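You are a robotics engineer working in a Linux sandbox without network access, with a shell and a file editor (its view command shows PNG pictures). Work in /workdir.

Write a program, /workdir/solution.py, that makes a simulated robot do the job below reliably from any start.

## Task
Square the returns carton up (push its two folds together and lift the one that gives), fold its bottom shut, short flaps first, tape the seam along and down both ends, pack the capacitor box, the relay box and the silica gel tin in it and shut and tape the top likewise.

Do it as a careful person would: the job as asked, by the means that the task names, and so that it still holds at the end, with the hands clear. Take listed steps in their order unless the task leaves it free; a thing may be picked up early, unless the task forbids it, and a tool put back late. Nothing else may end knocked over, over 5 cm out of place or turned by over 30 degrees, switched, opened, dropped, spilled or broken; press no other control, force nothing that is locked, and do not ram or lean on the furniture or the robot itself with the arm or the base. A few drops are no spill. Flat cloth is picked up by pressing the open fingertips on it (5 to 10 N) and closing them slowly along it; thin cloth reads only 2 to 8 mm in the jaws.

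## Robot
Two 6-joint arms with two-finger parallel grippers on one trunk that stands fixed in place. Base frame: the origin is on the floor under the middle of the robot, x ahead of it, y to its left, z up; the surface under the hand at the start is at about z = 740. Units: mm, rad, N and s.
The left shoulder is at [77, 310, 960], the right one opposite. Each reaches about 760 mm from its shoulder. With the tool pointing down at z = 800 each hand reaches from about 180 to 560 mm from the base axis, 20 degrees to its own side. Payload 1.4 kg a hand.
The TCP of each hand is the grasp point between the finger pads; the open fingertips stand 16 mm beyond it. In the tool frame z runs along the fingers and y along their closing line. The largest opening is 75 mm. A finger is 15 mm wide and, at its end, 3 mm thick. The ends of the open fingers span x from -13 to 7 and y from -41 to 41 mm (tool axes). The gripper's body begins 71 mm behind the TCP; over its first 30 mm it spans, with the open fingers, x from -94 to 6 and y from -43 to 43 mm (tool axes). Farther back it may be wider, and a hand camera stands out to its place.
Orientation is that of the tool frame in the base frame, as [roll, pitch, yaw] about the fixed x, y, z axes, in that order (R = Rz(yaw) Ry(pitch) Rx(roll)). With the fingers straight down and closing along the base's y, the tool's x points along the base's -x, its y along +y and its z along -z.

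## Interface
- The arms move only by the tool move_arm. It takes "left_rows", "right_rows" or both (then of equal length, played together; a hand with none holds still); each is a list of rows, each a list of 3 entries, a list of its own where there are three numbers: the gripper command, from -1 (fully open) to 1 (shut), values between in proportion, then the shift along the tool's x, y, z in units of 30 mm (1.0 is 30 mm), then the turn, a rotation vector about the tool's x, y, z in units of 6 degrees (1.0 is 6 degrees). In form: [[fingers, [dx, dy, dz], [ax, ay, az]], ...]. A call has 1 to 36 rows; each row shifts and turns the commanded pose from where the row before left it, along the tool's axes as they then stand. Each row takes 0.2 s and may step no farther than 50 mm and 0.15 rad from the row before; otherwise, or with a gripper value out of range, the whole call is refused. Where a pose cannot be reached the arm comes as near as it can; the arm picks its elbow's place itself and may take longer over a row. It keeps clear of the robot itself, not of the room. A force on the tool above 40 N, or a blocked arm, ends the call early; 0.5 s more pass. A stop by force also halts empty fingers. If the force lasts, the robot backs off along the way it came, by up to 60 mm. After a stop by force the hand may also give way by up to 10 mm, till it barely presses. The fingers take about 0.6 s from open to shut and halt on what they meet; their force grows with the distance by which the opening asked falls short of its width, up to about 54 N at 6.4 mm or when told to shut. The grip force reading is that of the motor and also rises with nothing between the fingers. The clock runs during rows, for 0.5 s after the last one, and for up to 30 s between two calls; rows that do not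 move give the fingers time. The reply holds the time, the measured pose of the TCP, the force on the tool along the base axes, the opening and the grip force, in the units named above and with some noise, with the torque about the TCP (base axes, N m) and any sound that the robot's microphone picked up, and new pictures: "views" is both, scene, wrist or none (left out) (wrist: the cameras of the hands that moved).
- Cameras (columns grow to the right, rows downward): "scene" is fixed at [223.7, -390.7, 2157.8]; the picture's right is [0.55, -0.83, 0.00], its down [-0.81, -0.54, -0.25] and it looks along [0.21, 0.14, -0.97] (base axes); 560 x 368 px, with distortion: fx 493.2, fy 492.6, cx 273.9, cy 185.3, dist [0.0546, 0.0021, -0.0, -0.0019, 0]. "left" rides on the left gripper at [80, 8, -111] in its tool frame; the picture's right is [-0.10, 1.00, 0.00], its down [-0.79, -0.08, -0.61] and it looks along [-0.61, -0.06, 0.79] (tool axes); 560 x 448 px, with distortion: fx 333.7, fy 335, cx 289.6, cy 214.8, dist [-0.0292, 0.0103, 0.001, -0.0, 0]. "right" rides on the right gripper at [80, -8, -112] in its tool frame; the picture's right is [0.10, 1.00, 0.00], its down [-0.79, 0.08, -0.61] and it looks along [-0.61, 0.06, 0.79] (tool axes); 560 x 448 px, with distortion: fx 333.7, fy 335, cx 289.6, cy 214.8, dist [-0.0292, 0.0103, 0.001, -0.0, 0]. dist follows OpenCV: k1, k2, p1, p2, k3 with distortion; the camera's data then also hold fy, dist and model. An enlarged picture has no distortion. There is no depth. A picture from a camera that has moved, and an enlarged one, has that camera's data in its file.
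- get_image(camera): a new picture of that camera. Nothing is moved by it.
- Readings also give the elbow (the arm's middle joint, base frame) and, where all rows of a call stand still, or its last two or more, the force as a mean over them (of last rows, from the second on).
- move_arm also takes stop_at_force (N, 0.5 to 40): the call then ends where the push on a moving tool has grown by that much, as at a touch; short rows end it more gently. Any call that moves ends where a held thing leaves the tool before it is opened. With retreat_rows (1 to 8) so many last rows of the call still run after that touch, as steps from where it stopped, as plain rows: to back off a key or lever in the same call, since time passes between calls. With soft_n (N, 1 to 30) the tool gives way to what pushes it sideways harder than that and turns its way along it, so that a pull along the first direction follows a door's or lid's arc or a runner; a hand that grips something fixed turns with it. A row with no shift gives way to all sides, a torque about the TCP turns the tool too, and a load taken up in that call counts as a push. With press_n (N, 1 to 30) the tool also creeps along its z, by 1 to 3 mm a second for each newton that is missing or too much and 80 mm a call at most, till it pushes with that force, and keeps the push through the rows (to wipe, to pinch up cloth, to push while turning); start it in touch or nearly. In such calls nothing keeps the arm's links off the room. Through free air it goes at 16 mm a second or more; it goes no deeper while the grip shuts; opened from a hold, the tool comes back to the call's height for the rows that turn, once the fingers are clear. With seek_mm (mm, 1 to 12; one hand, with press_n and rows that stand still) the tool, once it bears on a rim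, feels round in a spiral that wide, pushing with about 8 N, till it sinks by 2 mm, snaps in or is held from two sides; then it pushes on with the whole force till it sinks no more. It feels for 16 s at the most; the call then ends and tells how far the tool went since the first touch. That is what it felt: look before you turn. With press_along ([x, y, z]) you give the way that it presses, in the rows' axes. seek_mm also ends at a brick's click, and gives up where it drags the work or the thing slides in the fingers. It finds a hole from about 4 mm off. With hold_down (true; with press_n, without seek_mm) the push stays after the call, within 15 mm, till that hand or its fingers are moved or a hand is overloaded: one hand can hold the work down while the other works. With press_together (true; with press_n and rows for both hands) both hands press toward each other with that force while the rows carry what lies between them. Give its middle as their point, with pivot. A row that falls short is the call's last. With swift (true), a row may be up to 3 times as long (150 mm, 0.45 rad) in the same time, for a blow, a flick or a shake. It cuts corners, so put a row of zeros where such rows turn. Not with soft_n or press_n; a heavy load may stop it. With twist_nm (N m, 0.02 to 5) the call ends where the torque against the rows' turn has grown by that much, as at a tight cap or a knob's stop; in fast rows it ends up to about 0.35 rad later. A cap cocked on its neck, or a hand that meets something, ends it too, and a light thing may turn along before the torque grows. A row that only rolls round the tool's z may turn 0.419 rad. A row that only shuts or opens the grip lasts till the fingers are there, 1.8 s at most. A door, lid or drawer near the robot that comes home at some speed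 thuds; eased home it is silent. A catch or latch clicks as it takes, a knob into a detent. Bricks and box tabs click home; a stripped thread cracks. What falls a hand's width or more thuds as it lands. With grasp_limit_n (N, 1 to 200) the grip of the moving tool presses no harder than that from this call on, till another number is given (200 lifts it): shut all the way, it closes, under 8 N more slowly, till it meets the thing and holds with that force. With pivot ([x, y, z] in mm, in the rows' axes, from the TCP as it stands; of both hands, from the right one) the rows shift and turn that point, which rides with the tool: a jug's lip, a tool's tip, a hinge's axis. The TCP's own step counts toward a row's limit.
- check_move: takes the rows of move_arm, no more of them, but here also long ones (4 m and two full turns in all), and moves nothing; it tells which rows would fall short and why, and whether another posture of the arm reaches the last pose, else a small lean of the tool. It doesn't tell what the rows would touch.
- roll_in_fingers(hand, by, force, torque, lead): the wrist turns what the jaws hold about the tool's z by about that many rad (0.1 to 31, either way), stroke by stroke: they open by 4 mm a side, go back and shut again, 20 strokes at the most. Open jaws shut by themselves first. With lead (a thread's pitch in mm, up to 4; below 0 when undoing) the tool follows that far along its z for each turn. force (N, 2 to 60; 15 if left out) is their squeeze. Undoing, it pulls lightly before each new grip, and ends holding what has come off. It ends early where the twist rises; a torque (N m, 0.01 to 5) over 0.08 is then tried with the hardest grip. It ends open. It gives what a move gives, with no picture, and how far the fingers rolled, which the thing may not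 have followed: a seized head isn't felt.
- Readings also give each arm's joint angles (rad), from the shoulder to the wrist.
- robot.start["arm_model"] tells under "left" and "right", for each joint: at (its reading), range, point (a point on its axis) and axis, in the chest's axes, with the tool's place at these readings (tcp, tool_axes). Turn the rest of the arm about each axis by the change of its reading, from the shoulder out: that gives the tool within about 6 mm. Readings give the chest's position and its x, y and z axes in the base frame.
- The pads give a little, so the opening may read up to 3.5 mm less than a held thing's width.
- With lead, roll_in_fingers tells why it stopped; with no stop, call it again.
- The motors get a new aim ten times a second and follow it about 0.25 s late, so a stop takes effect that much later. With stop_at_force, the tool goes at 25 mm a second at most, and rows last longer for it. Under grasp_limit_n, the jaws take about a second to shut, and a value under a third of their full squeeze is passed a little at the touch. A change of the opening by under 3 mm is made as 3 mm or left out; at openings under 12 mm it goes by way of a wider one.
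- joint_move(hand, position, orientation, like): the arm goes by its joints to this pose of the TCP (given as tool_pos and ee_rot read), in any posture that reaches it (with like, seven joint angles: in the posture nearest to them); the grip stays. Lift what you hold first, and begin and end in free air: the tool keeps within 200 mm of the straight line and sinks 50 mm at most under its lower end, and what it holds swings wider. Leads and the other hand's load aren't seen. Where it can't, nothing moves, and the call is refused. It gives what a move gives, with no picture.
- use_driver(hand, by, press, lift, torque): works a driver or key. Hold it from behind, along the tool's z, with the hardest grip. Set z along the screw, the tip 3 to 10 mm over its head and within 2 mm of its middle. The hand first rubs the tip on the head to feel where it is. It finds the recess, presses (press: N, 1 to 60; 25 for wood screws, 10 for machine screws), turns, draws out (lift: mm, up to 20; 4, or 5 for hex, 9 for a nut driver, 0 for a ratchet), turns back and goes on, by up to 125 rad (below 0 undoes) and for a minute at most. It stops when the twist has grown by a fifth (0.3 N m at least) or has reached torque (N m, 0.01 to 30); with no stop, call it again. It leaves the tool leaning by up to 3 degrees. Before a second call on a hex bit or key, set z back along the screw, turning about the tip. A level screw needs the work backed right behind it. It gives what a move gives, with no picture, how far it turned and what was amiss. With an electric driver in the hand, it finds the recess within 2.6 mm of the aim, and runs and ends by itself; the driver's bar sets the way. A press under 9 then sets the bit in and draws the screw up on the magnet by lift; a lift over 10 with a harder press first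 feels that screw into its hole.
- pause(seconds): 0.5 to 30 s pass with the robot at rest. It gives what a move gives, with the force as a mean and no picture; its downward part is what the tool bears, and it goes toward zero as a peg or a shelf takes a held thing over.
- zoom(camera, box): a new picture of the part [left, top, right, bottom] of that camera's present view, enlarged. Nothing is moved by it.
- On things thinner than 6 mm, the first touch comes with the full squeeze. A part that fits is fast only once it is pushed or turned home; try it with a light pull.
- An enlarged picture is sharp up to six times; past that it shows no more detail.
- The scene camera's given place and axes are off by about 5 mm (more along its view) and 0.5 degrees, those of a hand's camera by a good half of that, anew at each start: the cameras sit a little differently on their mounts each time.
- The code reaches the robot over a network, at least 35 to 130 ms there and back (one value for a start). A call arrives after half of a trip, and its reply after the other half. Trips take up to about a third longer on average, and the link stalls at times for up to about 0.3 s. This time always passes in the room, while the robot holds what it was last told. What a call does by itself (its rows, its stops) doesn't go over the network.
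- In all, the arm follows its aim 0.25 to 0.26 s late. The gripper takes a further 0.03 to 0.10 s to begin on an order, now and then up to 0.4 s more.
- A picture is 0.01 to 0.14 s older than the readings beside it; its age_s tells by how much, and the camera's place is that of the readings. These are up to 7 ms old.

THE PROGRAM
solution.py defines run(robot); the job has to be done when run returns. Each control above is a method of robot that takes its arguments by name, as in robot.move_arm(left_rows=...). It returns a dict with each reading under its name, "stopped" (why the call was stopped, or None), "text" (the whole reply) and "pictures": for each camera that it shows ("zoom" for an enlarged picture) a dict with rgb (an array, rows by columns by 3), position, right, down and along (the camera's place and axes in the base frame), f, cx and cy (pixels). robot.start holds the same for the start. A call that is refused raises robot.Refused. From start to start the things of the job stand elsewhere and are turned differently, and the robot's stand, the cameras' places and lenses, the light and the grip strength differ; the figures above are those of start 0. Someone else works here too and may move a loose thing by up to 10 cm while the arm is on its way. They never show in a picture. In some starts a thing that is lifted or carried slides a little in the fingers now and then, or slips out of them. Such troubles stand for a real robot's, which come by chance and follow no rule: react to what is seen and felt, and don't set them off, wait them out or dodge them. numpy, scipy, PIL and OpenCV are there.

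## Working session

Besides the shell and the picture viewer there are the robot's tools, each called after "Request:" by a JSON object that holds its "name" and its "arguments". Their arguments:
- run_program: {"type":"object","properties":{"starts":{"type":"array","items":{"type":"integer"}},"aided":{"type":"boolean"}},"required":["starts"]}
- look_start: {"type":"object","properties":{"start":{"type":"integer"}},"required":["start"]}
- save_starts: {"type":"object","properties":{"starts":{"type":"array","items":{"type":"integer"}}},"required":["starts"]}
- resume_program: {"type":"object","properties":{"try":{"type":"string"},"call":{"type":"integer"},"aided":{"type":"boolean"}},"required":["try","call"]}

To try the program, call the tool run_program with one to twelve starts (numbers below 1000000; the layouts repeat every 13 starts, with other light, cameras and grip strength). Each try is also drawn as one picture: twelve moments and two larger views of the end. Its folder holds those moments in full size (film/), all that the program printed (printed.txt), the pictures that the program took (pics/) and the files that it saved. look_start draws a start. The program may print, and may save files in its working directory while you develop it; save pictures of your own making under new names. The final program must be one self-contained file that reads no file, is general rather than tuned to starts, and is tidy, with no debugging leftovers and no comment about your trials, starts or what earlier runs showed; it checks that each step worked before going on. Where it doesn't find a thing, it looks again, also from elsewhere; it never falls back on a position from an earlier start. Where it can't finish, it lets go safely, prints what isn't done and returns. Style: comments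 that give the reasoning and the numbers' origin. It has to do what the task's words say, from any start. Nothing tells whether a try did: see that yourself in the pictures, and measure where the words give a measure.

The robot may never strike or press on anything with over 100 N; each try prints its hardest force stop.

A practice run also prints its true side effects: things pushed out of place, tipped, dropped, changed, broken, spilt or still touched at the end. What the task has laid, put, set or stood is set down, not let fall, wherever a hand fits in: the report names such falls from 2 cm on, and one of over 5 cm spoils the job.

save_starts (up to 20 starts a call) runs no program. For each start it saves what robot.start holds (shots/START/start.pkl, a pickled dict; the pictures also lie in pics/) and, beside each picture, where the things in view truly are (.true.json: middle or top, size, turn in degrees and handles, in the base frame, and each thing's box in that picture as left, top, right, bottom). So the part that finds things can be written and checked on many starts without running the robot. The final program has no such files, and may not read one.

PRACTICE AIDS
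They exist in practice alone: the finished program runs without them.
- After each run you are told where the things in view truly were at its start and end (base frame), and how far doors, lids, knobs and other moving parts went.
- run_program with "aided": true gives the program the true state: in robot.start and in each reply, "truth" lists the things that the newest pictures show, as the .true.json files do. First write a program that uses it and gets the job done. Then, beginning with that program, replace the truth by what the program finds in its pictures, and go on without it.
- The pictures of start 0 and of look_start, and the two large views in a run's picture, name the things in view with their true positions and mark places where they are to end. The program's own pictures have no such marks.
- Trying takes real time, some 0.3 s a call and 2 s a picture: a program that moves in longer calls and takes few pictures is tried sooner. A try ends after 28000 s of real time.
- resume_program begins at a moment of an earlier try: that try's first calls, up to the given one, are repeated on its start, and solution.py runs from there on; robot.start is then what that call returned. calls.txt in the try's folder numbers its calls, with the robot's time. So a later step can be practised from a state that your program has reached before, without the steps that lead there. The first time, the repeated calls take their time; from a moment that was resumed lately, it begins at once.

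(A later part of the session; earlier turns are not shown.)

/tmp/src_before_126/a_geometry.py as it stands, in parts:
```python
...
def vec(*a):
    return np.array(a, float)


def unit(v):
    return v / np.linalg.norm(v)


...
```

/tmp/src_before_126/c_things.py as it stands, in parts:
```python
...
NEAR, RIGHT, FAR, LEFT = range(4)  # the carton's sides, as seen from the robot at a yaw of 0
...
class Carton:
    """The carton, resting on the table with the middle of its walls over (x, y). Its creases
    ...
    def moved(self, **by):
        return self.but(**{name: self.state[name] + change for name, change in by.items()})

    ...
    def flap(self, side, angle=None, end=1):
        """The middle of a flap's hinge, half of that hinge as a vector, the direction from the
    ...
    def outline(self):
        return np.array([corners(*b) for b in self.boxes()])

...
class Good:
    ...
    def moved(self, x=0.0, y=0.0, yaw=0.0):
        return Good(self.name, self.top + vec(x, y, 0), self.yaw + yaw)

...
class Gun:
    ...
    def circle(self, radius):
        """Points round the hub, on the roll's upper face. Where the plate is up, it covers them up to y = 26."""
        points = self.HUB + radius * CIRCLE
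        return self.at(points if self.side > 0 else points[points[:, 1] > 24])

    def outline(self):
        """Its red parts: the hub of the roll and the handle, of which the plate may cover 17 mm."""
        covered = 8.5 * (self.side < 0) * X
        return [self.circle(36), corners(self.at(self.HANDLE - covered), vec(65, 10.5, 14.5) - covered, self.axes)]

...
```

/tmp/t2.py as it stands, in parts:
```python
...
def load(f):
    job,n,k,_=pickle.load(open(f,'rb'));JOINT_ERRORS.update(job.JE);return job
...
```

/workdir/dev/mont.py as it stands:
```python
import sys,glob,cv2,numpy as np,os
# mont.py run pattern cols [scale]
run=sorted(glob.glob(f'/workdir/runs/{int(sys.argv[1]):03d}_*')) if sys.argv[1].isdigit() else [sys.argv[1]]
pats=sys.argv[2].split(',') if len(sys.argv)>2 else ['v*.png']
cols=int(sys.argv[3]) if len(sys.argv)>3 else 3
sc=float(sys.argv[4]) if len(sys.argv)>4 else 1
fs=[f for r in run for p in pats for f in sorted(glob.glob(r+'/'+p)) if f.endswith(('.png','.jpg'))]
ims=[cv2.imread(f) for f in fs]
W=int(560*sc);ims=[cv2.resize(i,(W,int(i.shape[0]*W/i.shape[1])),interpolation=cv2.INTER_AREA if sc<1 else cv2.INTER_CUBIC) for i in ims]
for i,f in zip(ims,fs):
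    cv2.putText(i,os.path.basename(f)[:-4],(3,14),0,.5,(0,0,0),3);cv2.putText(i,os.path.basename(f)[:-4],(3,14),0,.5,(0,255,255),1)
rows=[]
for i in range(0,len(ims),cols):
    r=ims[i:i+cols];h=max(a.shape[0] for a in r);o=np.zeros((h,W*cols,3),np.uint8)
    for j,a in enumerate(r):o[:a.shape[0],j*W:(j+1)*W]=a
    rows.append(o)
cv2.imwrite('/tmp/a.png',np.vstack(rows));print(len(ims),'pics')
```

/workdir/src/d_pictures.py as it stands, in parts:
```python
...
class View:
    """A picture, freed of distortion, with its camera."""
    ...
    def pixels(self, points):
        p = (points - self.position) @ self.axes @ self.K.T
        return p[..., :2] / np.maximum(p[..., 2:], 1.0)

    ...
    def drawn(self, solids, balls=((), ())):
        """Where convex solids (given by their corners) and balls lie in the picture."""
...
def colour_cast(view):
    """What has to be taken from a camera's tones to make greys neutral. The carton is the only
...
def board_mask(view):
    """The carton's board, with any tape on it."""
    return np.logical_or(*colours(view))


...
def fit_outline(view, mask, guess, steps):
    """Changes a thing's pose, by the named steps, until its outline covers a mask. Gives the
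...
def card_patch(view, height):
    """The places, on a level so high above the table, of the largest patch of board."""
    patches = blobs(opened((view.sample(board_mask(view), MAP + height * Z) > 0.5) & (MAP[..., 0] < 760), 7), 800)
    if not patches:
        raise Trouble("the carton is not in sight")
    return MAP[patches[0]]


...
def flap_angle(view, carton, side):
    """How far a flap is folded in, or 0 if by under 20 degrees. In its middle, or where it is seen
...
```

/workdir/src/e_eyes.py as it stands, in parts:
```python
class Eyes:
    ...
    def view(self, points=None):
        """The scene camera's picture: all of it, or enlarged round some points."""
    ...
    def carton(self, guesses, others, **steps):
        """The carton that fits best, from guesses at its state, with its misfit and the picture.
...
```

```bash
cd /workdir; cat src/e_eyes.py; sed -n 80,140p dev/har.py; cat dev/wrap.sh
```

```text
class Eyes:
    """Takes pictures and finds the things in them."""

    def __init__(self, arms):
        self.arms = arms
        self.scene = View(arms.robot.start["pictures"]["scene"])
        self.cast = vec(0, 0, 0)
        self.shift = vec(0, 0, 0)  # from where the scene camera sees things to where the hands find them

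    def view(self, points=None):
        """The scene camera's picture: all of it, or enlarged round some points."""
        robot = self.arms.robot
        if points is None:
            picture = robot.get_image(camera="scene")["pictures"]["scene"]
        else:
            p = self.scene.pixels(points.reshape(-1, 3) - self.shift)
            low = np.clip(p.min(0), 0, self.scene.size - 50)
            high = np.clip(p.max(0), low + 50, self.scene.size)
            picture = robot.zoom(camera="scene", box=[int(n) for n in (*low, *high)])["pictures"]["zoom"]
        view = View(picture, self.cast)
        view.position += self.shift
        return self.without_arms(view, 8)

    def without_arms(self, view, margin):
        for hand in HANDS:
            centres, radii = self.arms.balls(hand, inverse(hand, *self.arms.pose(hand))[0])
            view.hidden |= view.drawn([], (centres, radii + margin)) > 0
        return view

    def around(self, centre, radius):
        return self.view(corners(centre, vec(radius, radius, 10), np.eye(3)))

    def about(self, carton, margin, others=()):
        """The carton with a margin round it. Left out are its contents, other things such as
        the gun's roll, what is too dark to show a colour, and tape that glare has bleached."""
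        view = self.view(carton.outline() + corners(0, vec(margin, margin, 0), np.eye(3))[:, None, None])
        light, inside = view.tones()[..., 2], view.drawn(carton.outline())
        view.hidden |= view.drawn([corners(*b) for b in others]) > inside
        view.hidden |= ((light < -1.6) | (light * inside > 0.1) & (SHUT in (carton.flaps, carton.under))) & ~board_mask(view)
        if carton.under == SHUT:
            view.hidden |= view.drawn([corners(carton.middle - 15 * Z, vec(105, 70, 18), carton.frame)]) > 0
        return view

    def from_hand(self, hand):
        arms = self.arms
        view = View(arms.robot.get_image(camera=hand)["pictures"][hand]).carried(arms.as_read(hand), arms.pose(hand))
        view.hidden[320:] = True  # the gripper's rail
        return self.without_arms(view, 3)

    def peer(self, hand, target, normal, boxes, distances):
        """A hand's picture of a place on a surface, taken as squarely as the arm allows.
        The place comes to lie in the clear part of the picture, just beyond the fingertips."""
        arms = self.arms
        heading, lean, side, distance = vec(*itertools.product(range(-120, 121, 15), range(-15, 76, 15), (0, -20, 20), distances)).T
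        R = down(heading, lean, side)
        p = target - distance[:, None] * (R @ vec(-0.3, 0, 1))
        eye = p + R @ CAMERA - target
        room = arms.room(hand, p, R, boxes, -1, arms.balls(OTHER[hand]))
        effort = np.abs(inverse(hand, p, R)[0] - arms.joints(hand)).max(-1)
        best = np.argmax(np.minimum(4 * room, 60) + 70 * (eye @ normal) / np.linalg.norm(eye, axis=1) - 3 * effort - distance / 15)
        arms.travel({hand: (p[best], R[best])}, boxes, {hand: -1})
        return self.from_hand(hand)

    @staticmethod
    def hidden_share(balls, points, eye):
        """The share of the points whose line of sight from an eye comes within 25 mm of the balls."""
        rays = points - eye
        rays /= np.linalg.norm(rays, axis=-1, keepdims=True)
        centres = balls[0] - eye
        aside = np.sqrt(np.maximum((centres ** 2).sum(-1)[..., None] - (centres @ rays.T) ** 2, 0))
        return ((aside - balls[1][:, None]).min(-2) < 25).mean(-1)

    def make_way(self, points, boxes, hands=HANDS, wanted=()):
        """Parks those hands that hide any of the points, that are over them, or that come within 7 cm of
        the other arm in the poses where that is wanted next, as near by as will do."""
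        arms, goals, points = self.arms, {}, points.reshape(-1, 3)

        def bother(hand, q):
            balls, other = arms.balls(hand, q), OTHER[hand]
            gaps = [ball_gap(balls, arms.balls(other, inverse(other, *pose)[0], -1)) for pose in wanted]
            hides, over = (self.hidden_share(balls, points, eye) for eye in (self.scene.position, points.mean(0) + 1200 * Z))
            return 30 * hides + 10 * over + sum(np.maximum(70 - gap, 0) for gap in gaps)

        for hand in hands:
            if bother(hand, arms.joints(hand)):
                parks = [(shoulder(hand) + turn(Z, bearing * DEG) @ vec(out, 0, up), down(bearing, lean))
                         for bearing in SIDE[hand] * vec(-15, 0, 20, 40, 60, 75)
                         for out, up, lean in ((260, 40, 0), (330, 90, 25))]
                p, R = stack(parks)
                q = inverse(hand, p, R)[0]
                cramped = arms.room(hand, p, R, boxes) < 10
                goal = parks[np.argmin(1000 * cramped + bother(hand, q) + np.abs(q - arms.joints(hand)).max(-1))]
                if np.linalg.norm(goal[0] - arms.command[hand][0]) > 1:
                    goals[hand] = goal
        if goals:
            arms.travel(goals, boxes)

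    def shots(self, hand, flat, boxes):
        """Six pictures of the flat carton by one hand, in postures as unlike as can be, each with the pose as read."""
        arms, shots = self.arms, []
        self.make_way(flat.outline() + 150 * Z, boxes, [OTHER[hand]])
        heading, lean, side, distance = vec(*itertools.product(range(-120, 121, 20), range(-15, 76, 15), range(-40, 41, 20), (190, 280))).T
        R = down(heading, lean, side)
        p = flat.at(-60 * SIDE[hand], 0, 0) - distance[:, None] * (R @ vec(-0.35, 0, 1))
        usable = (arms.room(hand, p, R, boxes, -1, arms.balls(OTHER[hand])) > 14) & ((R @ vec(-0.7, 0, 0.7))[:, 2] < -0.45)
        if usable.sum() < 6:
            raise Trouble("the %s hand cannot get a look at the carton" % hand)
        q = inverse(hand, p[usable], R[usable])[0]
        postures = [q[np.abs(q - q.mean(0)).sum(1).argmax()]]
        while len(postures) < 6:
            postures.append(q[np.linalg.norm(q[:, None] - postures, axis=-1).min(1).argmax()])
        while postures:
            posture = postures.pop(np.abs(postures - arms.joints(hand)).max(1).argmin())
            arms.travel({hand: forward(hand, posture)[:2]}, boxes, {hand: -1})
            arms.wait(0.5)
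            shots.append((self.from_hand(hand).carried(arms.pose(hand), arms.as_read(hand)), arms.as_read(hand)))
        return shots

    def carton(self, guesses, others, **steps):
        """The carton that fits best, from guesses at its state, with its misfit and the picture.
        Where it is not near the first guess, it is looked for all over the table."""
        steps = dict(x=6, y=6, yaw=3, **steps)
        view = self.about(guesses[0], 70, others)
        best = *fit_outline(view, board_mask(view), guesses[0], steps), view
        if best[1] > 0.18:
            view = self.view()
            x, y, _ = card_patch(view, guesses[0].middle[2] - TABLE_Z).mean(0)
            fits = [fit_outline(view, board_mask(view), guess.but(x=x, y=y).moved(yaw=yaw), steps)
                    for guess in guesses for yaw in (0, -40, 40)]
            guess = min(fits, key=lambda fit: fit[1])[0]
            view = self.about(guess, 50, others)
            best = min(best, (*fit_outline(view, board_mask(view), guess, steps), view), key=lambda fit: fit[1])
        if "skew" in steps and best[1] > 0.06:
            # A sleeve that is turned and skewed can have nearly the same outline as the true one.
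            carton, misfit, view = best
            fits = [fit_outline(view, board_mask(view), carton.moved(yaw=yaw).but(skew=90), steps) for yaw in range(-80, 81, 40)]
            best = min([best] + [(*fit, view) for fit in fits if fit[1] < 0.7 * misfit], key=lambda fit: fit[1])
        return best

    def flat(self):
        guess = guess_flat(self.view())
        view = self.about(guess, 30)
        flat, misfit = fit_outline(view, board_mask(view), guess, dict(x=5, y=5, yaw=2))
        if misfit > 0.15:
            raise Trouble("there is no flat carton in sight")
        return slot_side(view, flat)

    def off_seam(self, carton, roller):
        """The carton, and how far to the side of its seam the gun's roller is, by the band of tape that
        runs round it. Both are found in the same picture, so the camera's own error drops out."""
        view = self.view(np.vstack([*carton.outline(), corners(roller, vec(60, 60, 0), np.eye(3))]))
        carton = along_seam(view, fit_outline(view, board_mask(view), carton, dict(x=4, y=4, yaw=2))[0])
        middle = roller - carton.v * ((roller - carton.middle) @ carton.v)
        places = middle + grid(np.arange(0.0, 14), np.arange(-85.0, 86), 0) @ carton.frame.T
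        red = np.clip(view.sample(view.tones()[..., 0], places).mean(0) / 0.12, -1, 1)
        # The band is 48 mm wide. Only its near edge stands out, against the mat: 20 mm of that, then 40 mm of red.
        match = np.correlate(red, np.r_[-np.ones(20), np.ones(40)] / 60, "valid")
        return carton, match.argmax() - 38 if match.max() > 0.8 else (roller - middle) @ carton.v

    def tail(self, hand, carton, boxes):
        """How long a stretch of tape there is on the end wall next to this hand."""
        end = -SIDE[hand] * carton.u
        middle = carton.at(0, 0, carton.top()) + 124 * end
        view = self.peer(hand, middle - 40 * Z, end, boxes, (100, 150))
        taped = tape_along(view, middle + grid(np.arange(-45.0, 135), np.arange(-60.0, 60), 0) @ [-Z, carton.v, end])
        return max((len(list(rows)) for tape, rows in itertools.groupby(taped) if tape), default=0)

    def good(self, view, name, others):
        """A good on the table. The best match in the whole picture is checked in an enlarged one;
        if it fails there, the next best is tried. None if none holds."""
        hidden, size = view.hidden.copy(), Good.SIZES[name]
        view.hidden |= view.drawn([corners(*b) for b in others]) > 0
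        guess, found = Good(name, vec(490, 70, TABLE_Z + 6 + size[2]), 0), (None, 0.3)
        for _ in range(3):
            rough = match_rim(view, guess, 330, 2.5, 88)[0]
            found = max(found, match_rim(self.around(rough.top, 85), rough, 20, 1.2), key=lambda match: match[1])
            if found[1] > 0.6:
                break
            view.hidden |= view.drawn([corners(*rough.boxes()[0])]) > 0
        view.hidden = hidden
        return found[0]
def _mv(s,r,a):
    if sys._getframe(2).f_code.co_name=="go":return
    if VERB[0]:one(s,f'  {sys._getframe(2).f_code.co_name}:{sys._getframe(2).f_lineno}'+('' if r in(True,None) else ' STOP'),list(a[0]) if isinstance(a[0],dict) else HANDS)
    if VERB[0]>1 or sys._getframe(2).f_code.co_name in WATCH:tstate()
traced(Arms,'land',lambda s,r,a:print('   land',a[0],round(r)))
for n in('move','fingers'):traced(Arms,n,_mv)
import gt,re;Gun.side=1
def _go(s,r,a):
    o='';A=s.arms
    if not MOCK and 'go' in WATCH:
        t=truth(A);g=[x for n,x in t.items() if 'gun' in n]
        if g and 'carton' in t:o=gt.line(g[0],t['carton'],{n:x['now'] for n,x in t.items() if 'now' in x},*A.pose('right'),s.carton.middle,s.carton.yaw,TAPING.axes,TAPING.at)
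    I=lambda v:str(np.round(v).astype(int).tolist()).replace(' ','')
    print('     @',I(a[-1][:3]),'sh',I(r),'F',I(A.force('right')@s.carton.frame+4.5*Z),'t',I(s.trim),'e',I(s.error),'rip',A.sounds.count('rip'),re.sub(r'\[ +','[',re.sub(' +',' ',o)))
traced(Strip,'go',_go)
def find_ck(st):
    best=None
    for f in glob.glob('/workdir/runs/*/ck_*.idx'):
        v=np.loadtxt(f);d=abs(v[0]-st['clock'])*.3+np.abs(v[1:]-np.r_[st['left_tool_pos'],st['right_tool_pos']]).max()
        if best is None or d<best[0]:best=d,f
    print('ck',best);return best[1][:-3]+'pkl'
def go(robot,verb=1,first=None,last=None,extra=()):
    """runs the job's steps with checkpoints; resumes at the checkpoint named in dev/resume.txt"""
    quiet();VERB[0]=verb;r=Counter(robot);k0=0
    if robot.start['clock']>1 or MOCK and os.environ.get('CK'):
        f=os.environ.get('CK') or find_ck(robot.start)
        job,r.n,k0,NP[0]=pickle.load(open(f,'rb'));JOINT_ERRORS.update(job.__dict__.get('JE',{}));job.arms.robot=r;print('resumed',f,robot.start['clock'],job.arms.reading['clock'])
        for k,v in dict(held={},trial=0,gun_home=None,missed=[]).items():job.__dict__.setdefault(k,v)
        job.arms.__dict__.setdefault('unsure',set());job.table.__dict__.setdefault('near',MAP[job.table.edge,0,0])
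        if MOCK:robot.r=dict(job.arms.reading);Table.update=lambda *a:None
    else:job=Job(r)
    J[0]=job;t0=time.time()
    for i,(name,f) in enumerate(job.steps()):
        if i<(k0 if first is None else first):continue
        if i:
            job.JE=dict(JOINT_ERRORS);job.arms.robot=None;rd=job.arms.reading;job.arms.reading={k:v for k,v in rd.items() if k not in('pictures','truth')}
            pickle.dump((job,r.n,i,NP[0]),open(f'ck_{i}.pkl','wb'));job.arms.robot=r
            np.savetxt(f'ck_{i}.idx',np.r_[rd['clock'],rd['left_tool_pos'],rd['right_tool_pos']])
        if last is not None and i>last:break
        print(f'== {i} {name} call={r.n} t={job.arms.reading["clock"]:.0f} real={time.time()-t0:.0f} cpu={time.process_time():.0f}')
        try:ok=job.attempt(name,f)
        except Exception as e:
            print('FAILED',name,repr(e));traceback.print_exc(file=sys.stdout,limit=-3);ok=False
        if not ok:print('GAVE UP',name);tstate();job.attempt('stand back',job.stand_back);break
    else:job.stand_back();print('DONE')
    print('END t=%.0f'%job.arms.reading['clock']);tstate('end')

# ---- logs that used to be prints in the program
def _wrapf(name,after):
    f=getattr(dbg,name)
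    def g(*a,**k):
        r=f(*a,**k);after(r,a);return r
    setattr(dbg,name,g)
if MOCK:
    dbg.fit_joints=lambda shots,flat:(dict(left=vec(1,1,-1,-5,3,3)*DEG,right=vec(-1,0,1,4,-3,3)*DEG),flat,0)
    _exp=Bench.expect
    def _mexp(c,t):
        if not any(w in t for w in('finger came','lost its way','go flat','not stick','not in the hand','came down on','met a flap','not cover')):_exp(c,t)
    Bench.expect=staticmethod(_mexp);Bench.both_bear=lambda *a:True
    def _mpress(s,normal,newtons,station,pull=1.2):
        s.go((*station,-newtons*normal+pull*np.cross(normal,Y)));s.arms.sounds.append('rip');return station[0]>-140 or normal[2]==0
#!/bin/bash
# dev/wrap.sh [go args]
cat > /workdir/solution.py <<EOT
import sys; sys.path.insert(0,'/workdir/dev')
from har import *
def run(robot):
    WATCH.update(['twist','flare','fold_short_flaps','bend','fold_long_flap','tape','tip_over','put_good','take_good','go']);go(robot,$1)
EOT
```

```bash
cd /workdir; ls runs/132_start179/pics | grep png | tr '\n' ' ' | cut -c1-1700; echo; python3 dev/mont.py runs/132_start179/pics '189_zoom.png,19*_zoom.png,20*_zoom.png,204_right.png' 3; cp /tmp/a.png /tmp/b.png; python3 dev/mont.py runs/132_start178/pics '33[7-9]_right.png,34*_right.png,35[0-4]_right.png' 4 0.6
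```

```text
000_left.png 000_right.png 000_scene.png 002_scene.png 003_scene.png 004_zoom.png 007_left.png 011_left.png 014_left.png 018_left.png 021_left.png 025_left.png 030_right.png 034_right.png 037_right.png 041_right.png 045_right.png 048_right.png 051_scene.png 052_zoom.png 053_scene.png 054_zoom.png 055_zoom.png 056_zoom.png 059_right.png 062_zoom.png 083_zoom.png 085_zoom.png 109_zoom.png 112_zoom.png 120_zoom.png 124_zoom.png 135_zoom.png 136_scene.png 137_zoom.png 139_zoom.png 150_zoom.png 151_scene.png 152_zoom.png 154_zoom.png 162_zoom.png 164_zoom.png 183_zoom.png 187_right.png 189_zoom.png 197_zoom.png 200_right.png 202_zoom.png 204_right.png 207_zoom.png 220_zoom.png 221_scene.png 222_zoom.png 224_right.png 236_zoom.png 244_zoom.png 245_scene.png 246_zoom.png 249_right.png 251_zoom.png 262_zoom.png 263_scene.png 264_zoom.png 267_right.png 269_zoom.png 279_zoom.png 280_scene.png 281_zoom.png 283_zoom.png 293_zoom.png 294_scene.png 295_zoom.png 298_right.png 300_zoom.png 311_zoom.png 312_scene.png 313_zoom.png 316_right.png 318_zoom.png 329_zoom.png 330_scene.png 331_zoom.png 334_right.png 336_zoom.png 345_zoom.png 346_scene.png 347_zoom.png 349_zoom.png 360_zoom.png 361_scene.png 362_zoom.png 364_right.png 366_zoom.png 

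5 pics
9 pics
```

View /tmp/b.png

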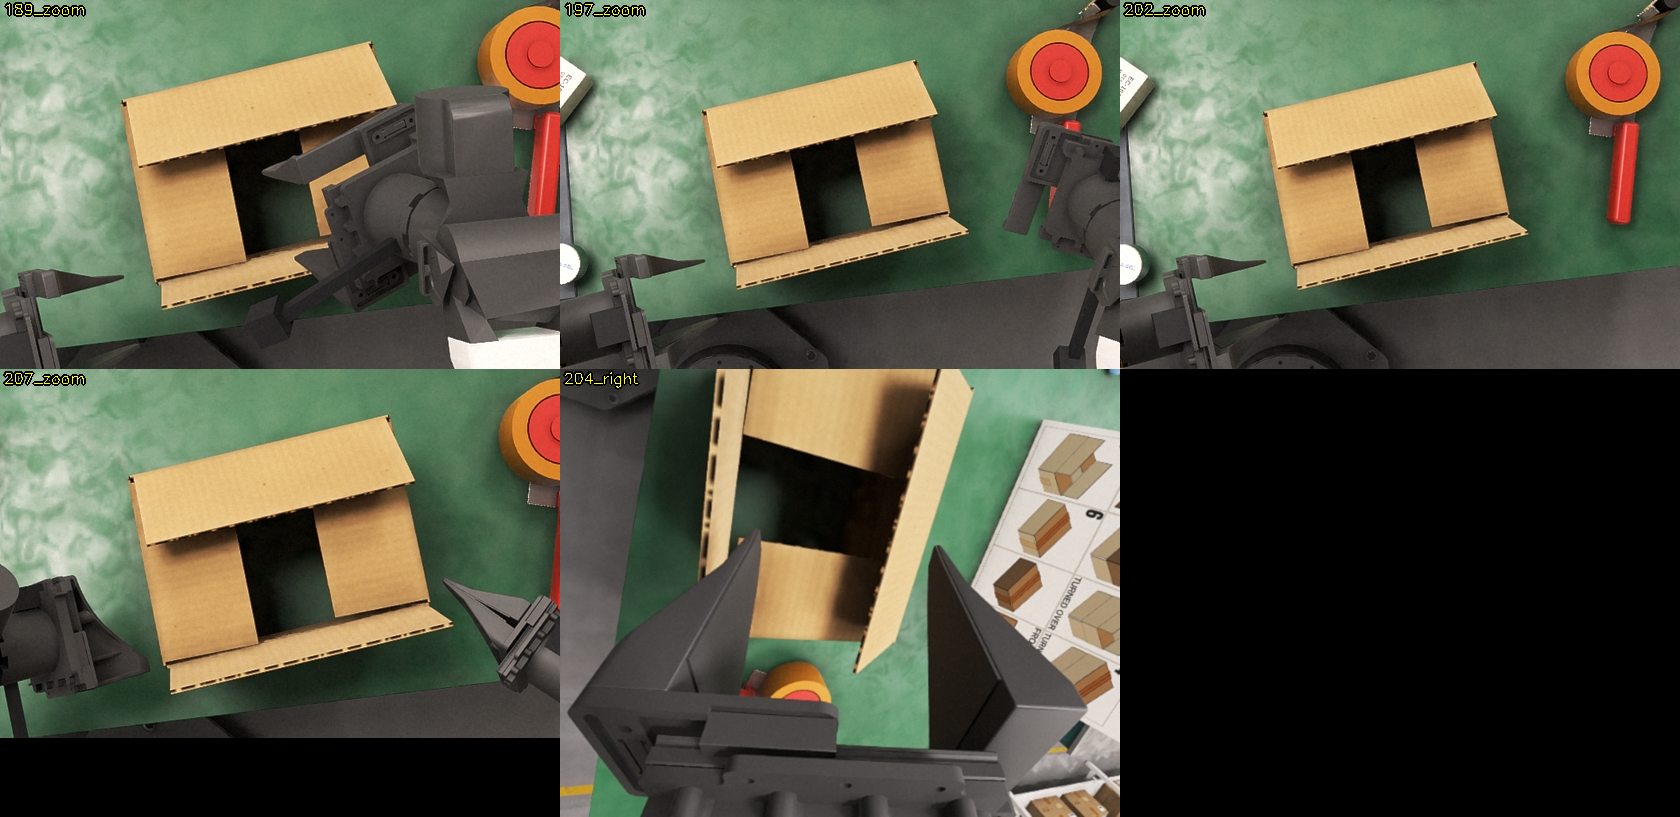

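View /tmp/a.png

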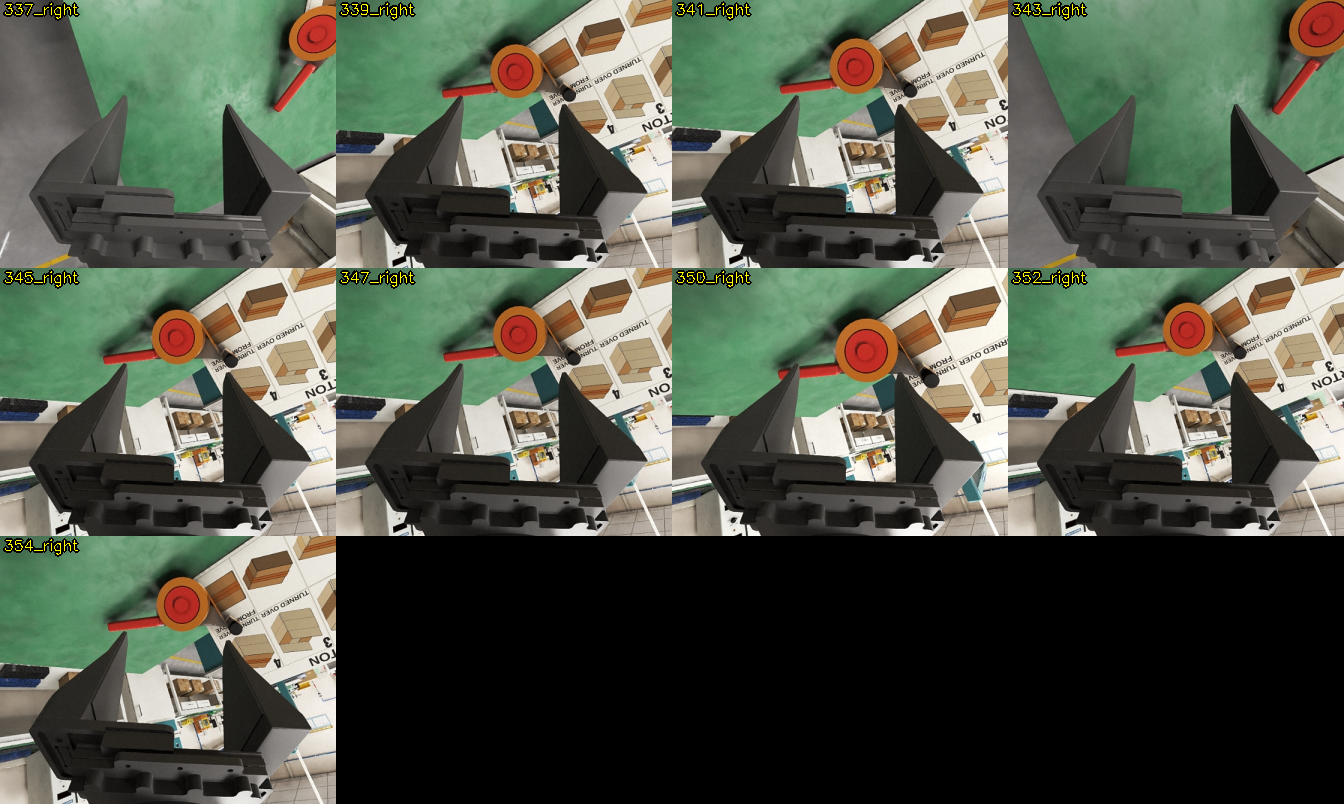

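```bash
cd /workdir; sed -n 1,142p src/d_pictures.py; cat dev/dbg.py | head -40; python3 -c "
import json;d=json.load(open('runs/132_start179/pics/204_right.json'));print(d)"; sed -n 1,112p src/c_things.py
```

```text
# ----------------------------------------------------------------------------- pictures
class View:
    """A picture, freed of distortion, with its camera."""

    def __init__(self, picture, cast=vec(0, 0, 0)):
        self.position = vec(*picture["position"])
        self.axes = np.c_[picture["right"], picture["down"], picture["along"]]
        self.K = vec([picture["f"], 0, picture["cx"]], [0, picture.get("fy", picture["f"]), picture["cy"]], [0, 0, 1])
        self.rgb = np.ascontiguousarray(picture["rgb"])
        if "dist" in picture:
            self.rgb = cv2.undistort(self.rgb, self.K, vec(*picture["dist"]))
        self.size, self.cast = vec(*self.rgb.shape[1::-1]), cast.astype(np.float32)
        self.hidden = np.zeros(self.rgb.shape[:2], bool)  # where the arms are in the way

    def carried(self, start, end):
        """The same picture, with its camera taken along from one pose of the hand to another."""
        view, R = copy.copy(self), end[1] @ start[1].T
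        view.position, view.axes = end[0] + R @ (self.position - start[0]), R @ self.axes
        return view

    def pixels(self, points):
        p = (points - self.position) @ self.axes @ self.K.T
        return p[..., :2] / np.maximum(p[..., 2:], 1.0)

    def sees(self, points):
        p = self.pixels(points)
        column, row = np.moveaxis(np.clip(p, 0, self.size - 1).astype(int), -1, 0)
        return ((p >= 0) & (p <= self.size - 1)).all(-1) & ~self.hidden[row, column]

    def on_level(self, pixels, z):
        """Where the rays through these pixels meet the level z."""
        rays = np.concatenate([pixels, np.ones_like(pixels[..., :1])], -1) @ np.linalg.inv(self.K).T @ self.axes.T
        return self.position + rays * (z - self.position[2]) / rays[..., 2:]

    def sample(self, image, points):
        p = self.pixels(points).astype(np.float32)
        return cv2.remap(image.astype(np.float32), p[..., 0], p[..., 1], cv2.INTER_LINEAR)

    def tones(self, blur=0.8):
        """log(red / green), log(blue / green), log(green). A colour cast only shifts these."""
        light = np.log(cv2.GaussianBlur(self.rgb.astype(np.float32), (0, 0), blur) + 4)
        return np.dstack([light[..., 0] - light[..., 1], light[..., 2] - light[..., 1], light[..., 1]]) - self.cast

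    def drawn(self, solids, balls=((), ())):
        """Where convex solids (given by their corners) and balls lie in the picture."""
        mask = np.zeros(self.rgb.shape[:2], np.uint8)
        for points in solids:
            hull = cv2.convexHull(np.int32(np.clip(self.pixels(points), -9000, 9000) * 16))
            cv2.fillConvexPoly(mask, hull, 1, shift=4)
        for centre, radius in zip(*balls):
            depth = (centre - self.position) @ self.axes[:, 2]
            if depth > 2 * radius:
                cv2.circle(mask, np.int32(self.pixels(centre)).tolist(), int(radius * self.K[0, 0] / depth), 1, -1)
        return mask


def grid(xs, ys, z=TABLE_Z):
    return np.stack(np.meshgrid(xs, ys, [z], indexing="ij"), -1)[:, :, 0]


def opened(mask, size):
    disc = cv2.getStructuringElement(cv2.MORPH_ELLIPSE, (size, size))
    return cv2.morphologyEx(mask.astype(np.uint8), cv2.MORPH_OPEN, disc) > 0


def blobs(mask, least):
    """The connected parts of a mask that have at least so many pixels, the largest first."""
    count, labels, stats, _ = cv2.connectedComponentsWithStats(mask.astype(np.uint8))
    areas = stats[:, cv2.CC_STAT_AREA]
    return [labels == i for i in np.argsort(-areas) if i and areas[i] >= least]


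# The table as far as the arms work on it, in cells of 4 mm.
CELL = 4.0
MAP = grid(np.arange(140, 820, CELL), np.arange(-800, 500, CELL))
# The tones of the carton's board in a picture whose greys are neutral.
CARD_TONE = vec(0.17, -0.40, 0.0)


def colour_cast(view):
    """What has to be taken from a camera's tones to make greys neutral. The carton is the only
    large tan thing on the table in front of the robot, so it serves as the reference."""
    places = grid(np.arange(200, 640, CELL), np.arange(-480, 150, CELL))
    tones = view.sample(view.tones(), places)[view.sees(places)]
    red, blue, light = tones.T
    card = (red - blue > 0.3) & (blue < -0.1) & (red > -0.15) & (red < 0.6) & (light > 4.4)
    if card.sum() < 500:
        raise Trouble("no carton in sight")
    for _ in range(3):
        card = (np.abs(tones - np.median(tones[card], 0)) < vec(0.1, 0.1, 0.4)).all(-1)
    return np.median(tones[card], 0) - CARD_TONE


def colours(view):
    """Masks of the tan board and of the orange tape."""
    red, blue, _ = np.moveaxis(view.tones(), -1, 0)
    scarlet = (red > 0.2) & (blue > -0.45 * red - 0.08)
    orange = (red > 0.15) & (blue < -0.68) & (red < -0.62 * blue)
    return (red > 0.01) & (blue < -0.2) & ~scarlet & ~orange, orange


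def board_mask(view):
    """The carton's board, with any tape on it."""
    return np.logical_or(*colours(view))


def red_mask(view):
    """The gun's red in a hand's picture, where strong light bleaches it to a pale pink."""
    red, blue, light = np.moveaxis(view.tones(), -1, 0)
    return (red > np.interp(light, (5.0, 5.4), (0.22, 0.05))) & (blue > -0.45 * red - 0.06)


def best_of(cost, steps, rounds=2):
    """The offsets, in the order of `steps`, that a simplex search finds to cost least."""
    best = np.zeros(len(steps))
    for scale in 0.3 ** np.arange(rounds):
        simplex = best + np.vstack([0 * best, scale * np.eye(len(steps))])
        best = minimize(lambda x: cost(x * steps), best, method="Nelder-Mead",
                        options=dict(initial_simplex=simplex, xatol=0.03, fatol=np.inf, maxfev=50 * len(steps))).x
    return best * steps


def fit_outline(view, mask, guess, steps):
    """Changes a thing's pose, by the named steps, until its outline covers a mask. Gives the
    thing and its misfit: the area where the two differ, as a share of its own."""
    votes = np.where(view.hidden, 0, np.where(mask, 1, -1)).astype(np.float32)

    def shape(by):
        return guess.moved(**dict(zip(steps, by)))

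    def cost(by):
        return -cv2.sumElems(cv2.bitwise_and(votes, votes, mask=view.drawn(shape(by).outline())))[0]

    thing = shape(best_of(cost, vec(*steps.values())))
    inside = view.drawn(thing.outline()) > 0
    near = cv2.dilate(inside.astype(np.uint8), np.ones((41, 41))) > 0
    wrong = (inside & (votes < 0)).sum() + (near & ~inside & (votes > 0)).sum()
    return thing, (wrong + 1) / ((inside & (votes > 0)).sum() + 1)


# development harness: loads the parts of the program and adds logging
import sys,glob,pickle,os
for _f in sorted(glob.glob('/workdir/src/*.py')):
    exec(compile(open(_f).read(),_f,'exec'),globals())
np.set_printoptions(precision=1,suppress=True,linewidth=170)
from lib import project,ray as _ray,onz
_play=Arms.play
WORLD=[]
def _logged(s,paths,settle=1,**k):
    for h,v in paths.items():
        q,m=inverse(h,np.array([a for a,b in v]),np.array([b for a,b in v]))
        if m.min()<.02:print('WARN reach',h,round(m.min(),2),q[m.argmin()]/DEG)
        d=box_gaps(s.balls(h,q),FIXED+WORLD);d[:,[0,1,2,3,10,11,12,13]]=99
        if d.min()<0 and 'stop_at_force' not in k:print('WARN hits',h,round(d.min()),'ball',np.unravel_index(d.argmin(),d.shape)[1],'row',np.unravel_index(d.argmin(),d.shape)[0],'of',len(v))
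    n=max(len(v) for v in paths.values())
    B=[s.balls(h,np.array([inverse(h,*paths[h][min(i,len(paths[h])-1)])[0] if h in paths else s.joints(h) for i in range(n)])) for h in HANDS]
    if ball_gap(*B).min()<3:print('WARN arms',round(ball_gap(*B).min()))
    ok=_play(s,paths,settle,**k)
    ex=[l for l in s.reading['text'].split('\n') if l and not l.startswith(('clock','left_','right_','chest')) and 'allow a turn' not in l and 'as was asked' not in l and not re.fullmatch(r'stops so far: \d+.{0,25}',l)]
    if ex:print('   |',*[e[:170] for e in ex])
    pickle.dump((dict(s.command),dict(s.grip),{k:v for k,v in s.reading.items() if k not in('pictures','truth')}),open('log.pkl','ab'))
    return ok
Arms.play=_logged
def quiet(): sys.stdout=open('out.txt','w',buffering=1)
def resumed(robot,run):
    a=Arms(robot);f=open(glob.glob(f'/workdir/runs/{run:03d}_*' if isinstance(run,int) else f'/workdir/runs/{run}')[0]+'/log.pkl','rb')
    try:
        while True:
            x=pickle.load(f);c,r=x[0],x[-1];g=x[1] if len(x)==3 else {h:1 for h in HANDS}
            if r['clock']<=robot.start['clock']+.3:a.command,a.grip=c,g
    except EOFError:pass
    return a
def one(a,tag,hs=HANDS):
    o=f"{tag} t={a.reading['clock']:.0f}"
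    for h in hs:
        o+=f" | {h[0]} {np.round(a.point(h)).astype(int)} e={np.round(a.pose(h)[0]-a.command[h][0]).astype(int)} F={np.round(a.force(h)).astype(int)}"
        if .5<a.width(h)<74:o+=f" w={a.width(h)}"
    print(o)
def truth(a):
    t=a.robot.check_move(right_rows=[[a.grip['right'],[0,0,0],[0,0,0]]]).get('truth') or []
{'position': [337.5, -175.2, 1180.2], 'right': [0.8726, 0.3571, 0.3333], 'down': [0.2104, -0.8906, 0.4032], 'along': [0.4409, -0.2817, -0.8522], 'f': 333.7, 'cx': 289.6, 'cy': 214.8, 'fy': 335.0, 'dist': [-0.0292, 0.0103, 0.001, -0.0, 0], 'model': 'radial', 'age_s': 0.131}


# ----------------------------------------------------------------------------- the things
NEAR, RIGHT, FAR, LEFT = range(4)  # the carton's sides, as seen from the robot at a yaw of 0
OPEN, SHUT = (0, 0, 0, 0), (90, 90, 90, 90)
CIRCLE = turn(Z, np.arange(32) * np.pi / 16) @ X


def frame_of(y, z):
    return np.c_[np.cross(y, z), y, z]


def corners(centre, half, R):
    return centre + (np.array(list(itertools.product((-1, 1), repeat=3))) * half) @ R.T


class Carton:
    """The carton, resting on the table with the middle of its walls over (x, y). Its creases
    are 240 and 170 mm apart, its walls 100 mm high, its flaps 85 mm long, its board 4 mm thick.
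    At a yaw of 0 its long walls run from left to right (u). pitch: 0 lying with the end to be
    worked on toward the robot, 90 with that end up. skew: the angle between its walls, 2 when
    flat. flaps, under: how far the flaps of that end and of the other one are folded in."""

    def __init__(self, x, y, yaw, pitch=90.0, skew=90.0, flaps=OPEN, under=OPEN):
        skew = min(max(skew, 2), 178)
        self.state = dict(x=x, y=y, yaw=yaw, pitch=pitch, skew=skew, flaps=flaps, under=under)
        self.__dict__.update(self.state)
        self.u = turn(Z, yaw * DEG) @ -Y
        self.v = np.cross(Z, self.u)
        self.frame = np.c_[self.u, self.v, Z]
        self.axes = turn(self.u, -pitch * DEG) @ np.c_[self.u, Z, -self.v]
        long, short = 120 * self.u, 85 * self.axes @ vec(np.cos(skew * DEG), np.sin(skew * DEG), 0)
        self.creases = np.array([-long - short, long - short, long + short, short - long])
        self.middle = vec(x, y, 0)
        self.middle[2] = TABLE_Z - self.outline()[..., 2].min()

    def but(self, **changes):
        return Carton(**{**self.state, **changes})

    def moved(self, **by):
        return self.but(**{name: self.state[name] + change for name, change in by.items()})

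    def off(self, other):
        """How far it is from another pose, with a degree of yaw counted as 4 mm."""
        return np.linalg.norm([self.x - other.x, self.y - other.y, 4 * wrap(self.yaw - other.yaw)])

    def way_to(self, goal, count):
        by = {name: goal.state[name] - self.state[name] for name in ("x", "y", "yaw", "skew")}
        return [self.moved(**{name: t * change for name, change in by.items()}) for t in np.linspace(0, 1, count)]

    def at(self, u, v, height):
        return vec(self.x, self.y, TABLE_Z + height) + u * self.u + v * self.v

    def flap(self, side, angle=None, end=1):
        """The middle of a flap's hinge, half of that hinge as a vector, the direction from the
        hinge to the flap's free edge, and the normal in which the flap moves as it folds in."""
        a, b = self.creases[side], self.creases[(side + 1) % 4]
        angle = ((self.flaps if end > 0 else self.under)[side] if angle is None else angle) * DEG
        up, inward = end * self.axes[:, 2], np.cross(self.axes[:, 2], unit(b - a))
        # The short flaps hinge one thickness lower, so as to lie under the long ones.
        hinge = self.middle + (a + b) / 2 + (47 if side % 2 else 51) * up - 2 * inward
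        return (hinge, (b - a) / 2, np.cos(angle) * up + np.sin(angle) * inward,
                np.cos(angle) * inward - np.sin(angle) * up)

    def flap_box(self, side, end=1):
        hinge, half, out, normal = self.flap(side, end=end)
        return box(hinge + 42.5 * out, (2 * np.linalg.norm(half), 4, 85), frame_of(normal, out))

    def boxes(self, without=None):
        """Walls and flaps as boxes; `without` leaves out that side's flap of the working end."""
        boxes = [self.flap_box(side, end) for side in range(4) for end in (1, -1) if (side, end) != (without, 1)]
        for side in range(4):
            hinge, half, up, inward = self.flap(side, 0)
            boxes.append(box(hinge - up * ((hinge - self.middle) @ up), (2 * np.linalg.norm(half) + 8, 4, 100), frame_of(inward, up)))
        return boxes

    def outline(self):
        return np.array([corners(*b) for b in self.boxes()])

    def well(self):
        """All that is not inside the open carton, up to the height of its flaps."""
        height = self.top() + 83
        return [box(self.at(218 * u, 183 * v, height / 2), (600 - 400 * abs(u), 600 - 400 * abs(v), height), self.frame)
                for u, v in ((1, 0), (-1, 0), (0, 1), (0, -1))]

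    def rim(self):
        """Points all over its walls and flaps, some 30 mm apart."""
        flaps = [self.flap(side, end=end) for side in range(4) for end in (1, -1)]
        along = np.linspace(-1, 1, 8)[:, None]
        return np.vstack([hinge + along * half + reach * out for hinge, half, out, _ in flaps for reach in (-25, 0, 30, 60, 85)])

    def top(self):
        """The height of the long flaps' outer faces above the table, once they are shut."""
        return self.middle[2] - TABLE_Z + 53

    def pinch(self, side, along, slant, flip, askew=0.0, back=0.0):
        """The pose of jaws that hold a flap 64 mm from its hinge and `along` from its middle.
        The fingers point at the hinge, turned by `slant` within the flap's plane and by `askew`
        out of it. `back` draws them off the flap: over its free edge, or over its side if they lie along it."""
        hinge, half, out, _ = self.flap(side)
        aim, normal = self.flap(side, self.flaps[side] + askew)[2:]
        sideways = unit(half) * np.sin(slant * DEG)
        z = sideways - aim * np.cos(slant * DEG)
        away = out - 0.6 * sideways if abs(slant) < 70 else -z
        return hinge + 64 * out + along * unit(half) + back * away, frame_of(flip * normal, z)

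    def bent(self, side, angle):
        return self.but(flaps=tuple(angle if i == side else a for i, a in enumerate(self.flaps)))


class Good:
    """One of the things to be packed, by the middle of its top face and its yaw."""
```

```bash
cd /workdir; export OMP_NUM_THREADS=1; cat > dev/ld.py <<'E'
import sys; sys.path.insert(0,'/workdir/dev')
from dbg import *
import json
from PIL import Image
def load(f,cast=None):
    d=json.load(open(f+'.json'));d['rgb']=np.array(Image.open(f+'.png').convert('RGB'))
    v=View(d) if cast is None else View(d,cast)
    if 'zoom' not in f and 'scene' not in f:v.hidden[320:]=True
    return v
def show(v,things,f):
    im=v.rgb[:,:,::-1].copy()
    for th in things:
        m=v.drawn(th.outline());im[cv2.dilate(m,np.ones((3,3)))>m]=(255,0,0)
    cv2.imwrite(f,im)
E
cat > /tmp/t.py <<'E'
import sys; sys.path.insert(0,'/workdir/dev')
from ld import *
P='runs/132_start179/pics/'
cast=colour_cast(load(P+'002_scene'))
v=load(P+'202_zoom',cast)
x,y,_=card_patch(v,140).mean(0)
c=Carton(x,y,5,flaps=(-3,75,52,75))
c,m=fit_outline(v,board_mask(v),c,dict(x=6,y=6,yaw=3,skew=4));print(c.state,m)
print('scene',flap_angle(v,c,NEAR),flap_angle(v,c,FAR))
h=load(P+'204_right')
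c2,m=fit_outline(h,board_mask(h),c,dict(x=6,y=6,yaw=3));print(c2.state,m)
for dx in range(-15,16,5):print(dx,flap_angle(h,c2.moved(x=dx),NEAR),flap_angle(v,c.moved(x=dx),NEAR))
E
python3 /tmp/t.py; grep -n "^20[0-6]" runs/132_start179/calls.txt | cut -c1-100; ls runs/*/v*_fit.pkl | wc -l; grep -l flap_angle dev/*.py
```

```text
{'x': np.float64(442.41356668969934), 'y': np.float64(-198.39394524016242), 'yaw': np.float64(7.693961952088893), 'pitch': 90.0, 'skew': np.float64(87.01462798269571), 'flaps': (-3, 75, 52, 75), 'under': (0, 0, 0, 0)} 0.18603916614024005
scene 0 45
{'x': np.float64(432.92208309103785), 'y': np.float64(-197.94021098126774), 'yaw': np.float64(10.650268966149484), 'pitch': 90.0, 'skew': np.float64(87.01462798269571), 'flaps': (-3, 75, 52, 75), 'under': (0, 0, 0, 0)} 0.31844554162590155
-15 44 22
-10 32 20
-5 32 0
0 60 0
5 65 0
10 66 0
15 53 0
200:200 521.1 s zoom
201:201 523.5 s pause
202:202 524.5 s move_arm
203:203 525.6 s move_arm
204:204 526.6 s move_arm
205:205 527.6 s move_arm
206:206 528.5 s joint_move
9717
dev/final_v1.py
dev/final_v2.py
dev/flap_exp.py
dev/har.py
```

```bash
cd /workdir; export OMP_NUM_THREADS=1; cat >> /tmp/t.py <<'E'
im=h.rgb[:,:,::-1].copy();carton=c2.moved(x=5);view=h;side=NEAR
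hinge, half, _, inward = carton.flap(side, 0)
along, sight = unit(half), view.position - hinge
shifts = np.clip(vec(0, 25, 50) * (sight @ along) / sight[2], -85, 85);print(shifts)
places = hinge + (shifts[:, None] + np.arange(-26, 27, 4))[..., None] * along
for a in (0,20,40,65,90):
    for p in places[1]+85*carton.flap(side,a)[2]:cv2.circle(im,np.int32(view.pixels(p)).tolist(),1,(0,0,255),-1)
cv2.imwrite('/tmp/a.png',cv2.resize(im,None,fx=1.5,fy=1.5))
E
python3 /tmp/t.py | tail -1; cat dev/flap_exp.py | head -60
```

```text
[-0.  -3.6 -7.2]
import sys; sys.path.insert(0,'/workdir/dev')
from har import *
_rf=Folding.read_flaps
def rf(s,*sides):
    _rf(s,*sides)
    if NEAR in sides or LEFT in sides:
        c=s.carton;boxes = s.boxes() + c.but(flaps=OPEN).boxes()
        s.eyes.make_way(c.outline(), boxes, ["left"])
        w=s.eyes.peer("right", c.at(0, 0, c.top() + 20), Z, boxes, (120, 160, 200))
        print('   peer',pic(w,'peer',[c]),desc(c),[(k,flap_angle(w,c.bent(k,0),k)) for k in range(4)])
Folding.read_flaps=rf
_tu=Folding.true_up;N=[0]
def tu(s):
    if not N[0]:N[0]=1;s.shift_sleeve()
    _tu(s)
if os.environ.get('M') or 1:Folding.true_up=tu
def run(robot):
    WATCH.update(['twist','flare','shift_sleeve','fold_short_flaps','bend','fold_long_flap','tape','tip_over','put_good','take_good']);go(robot)
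```

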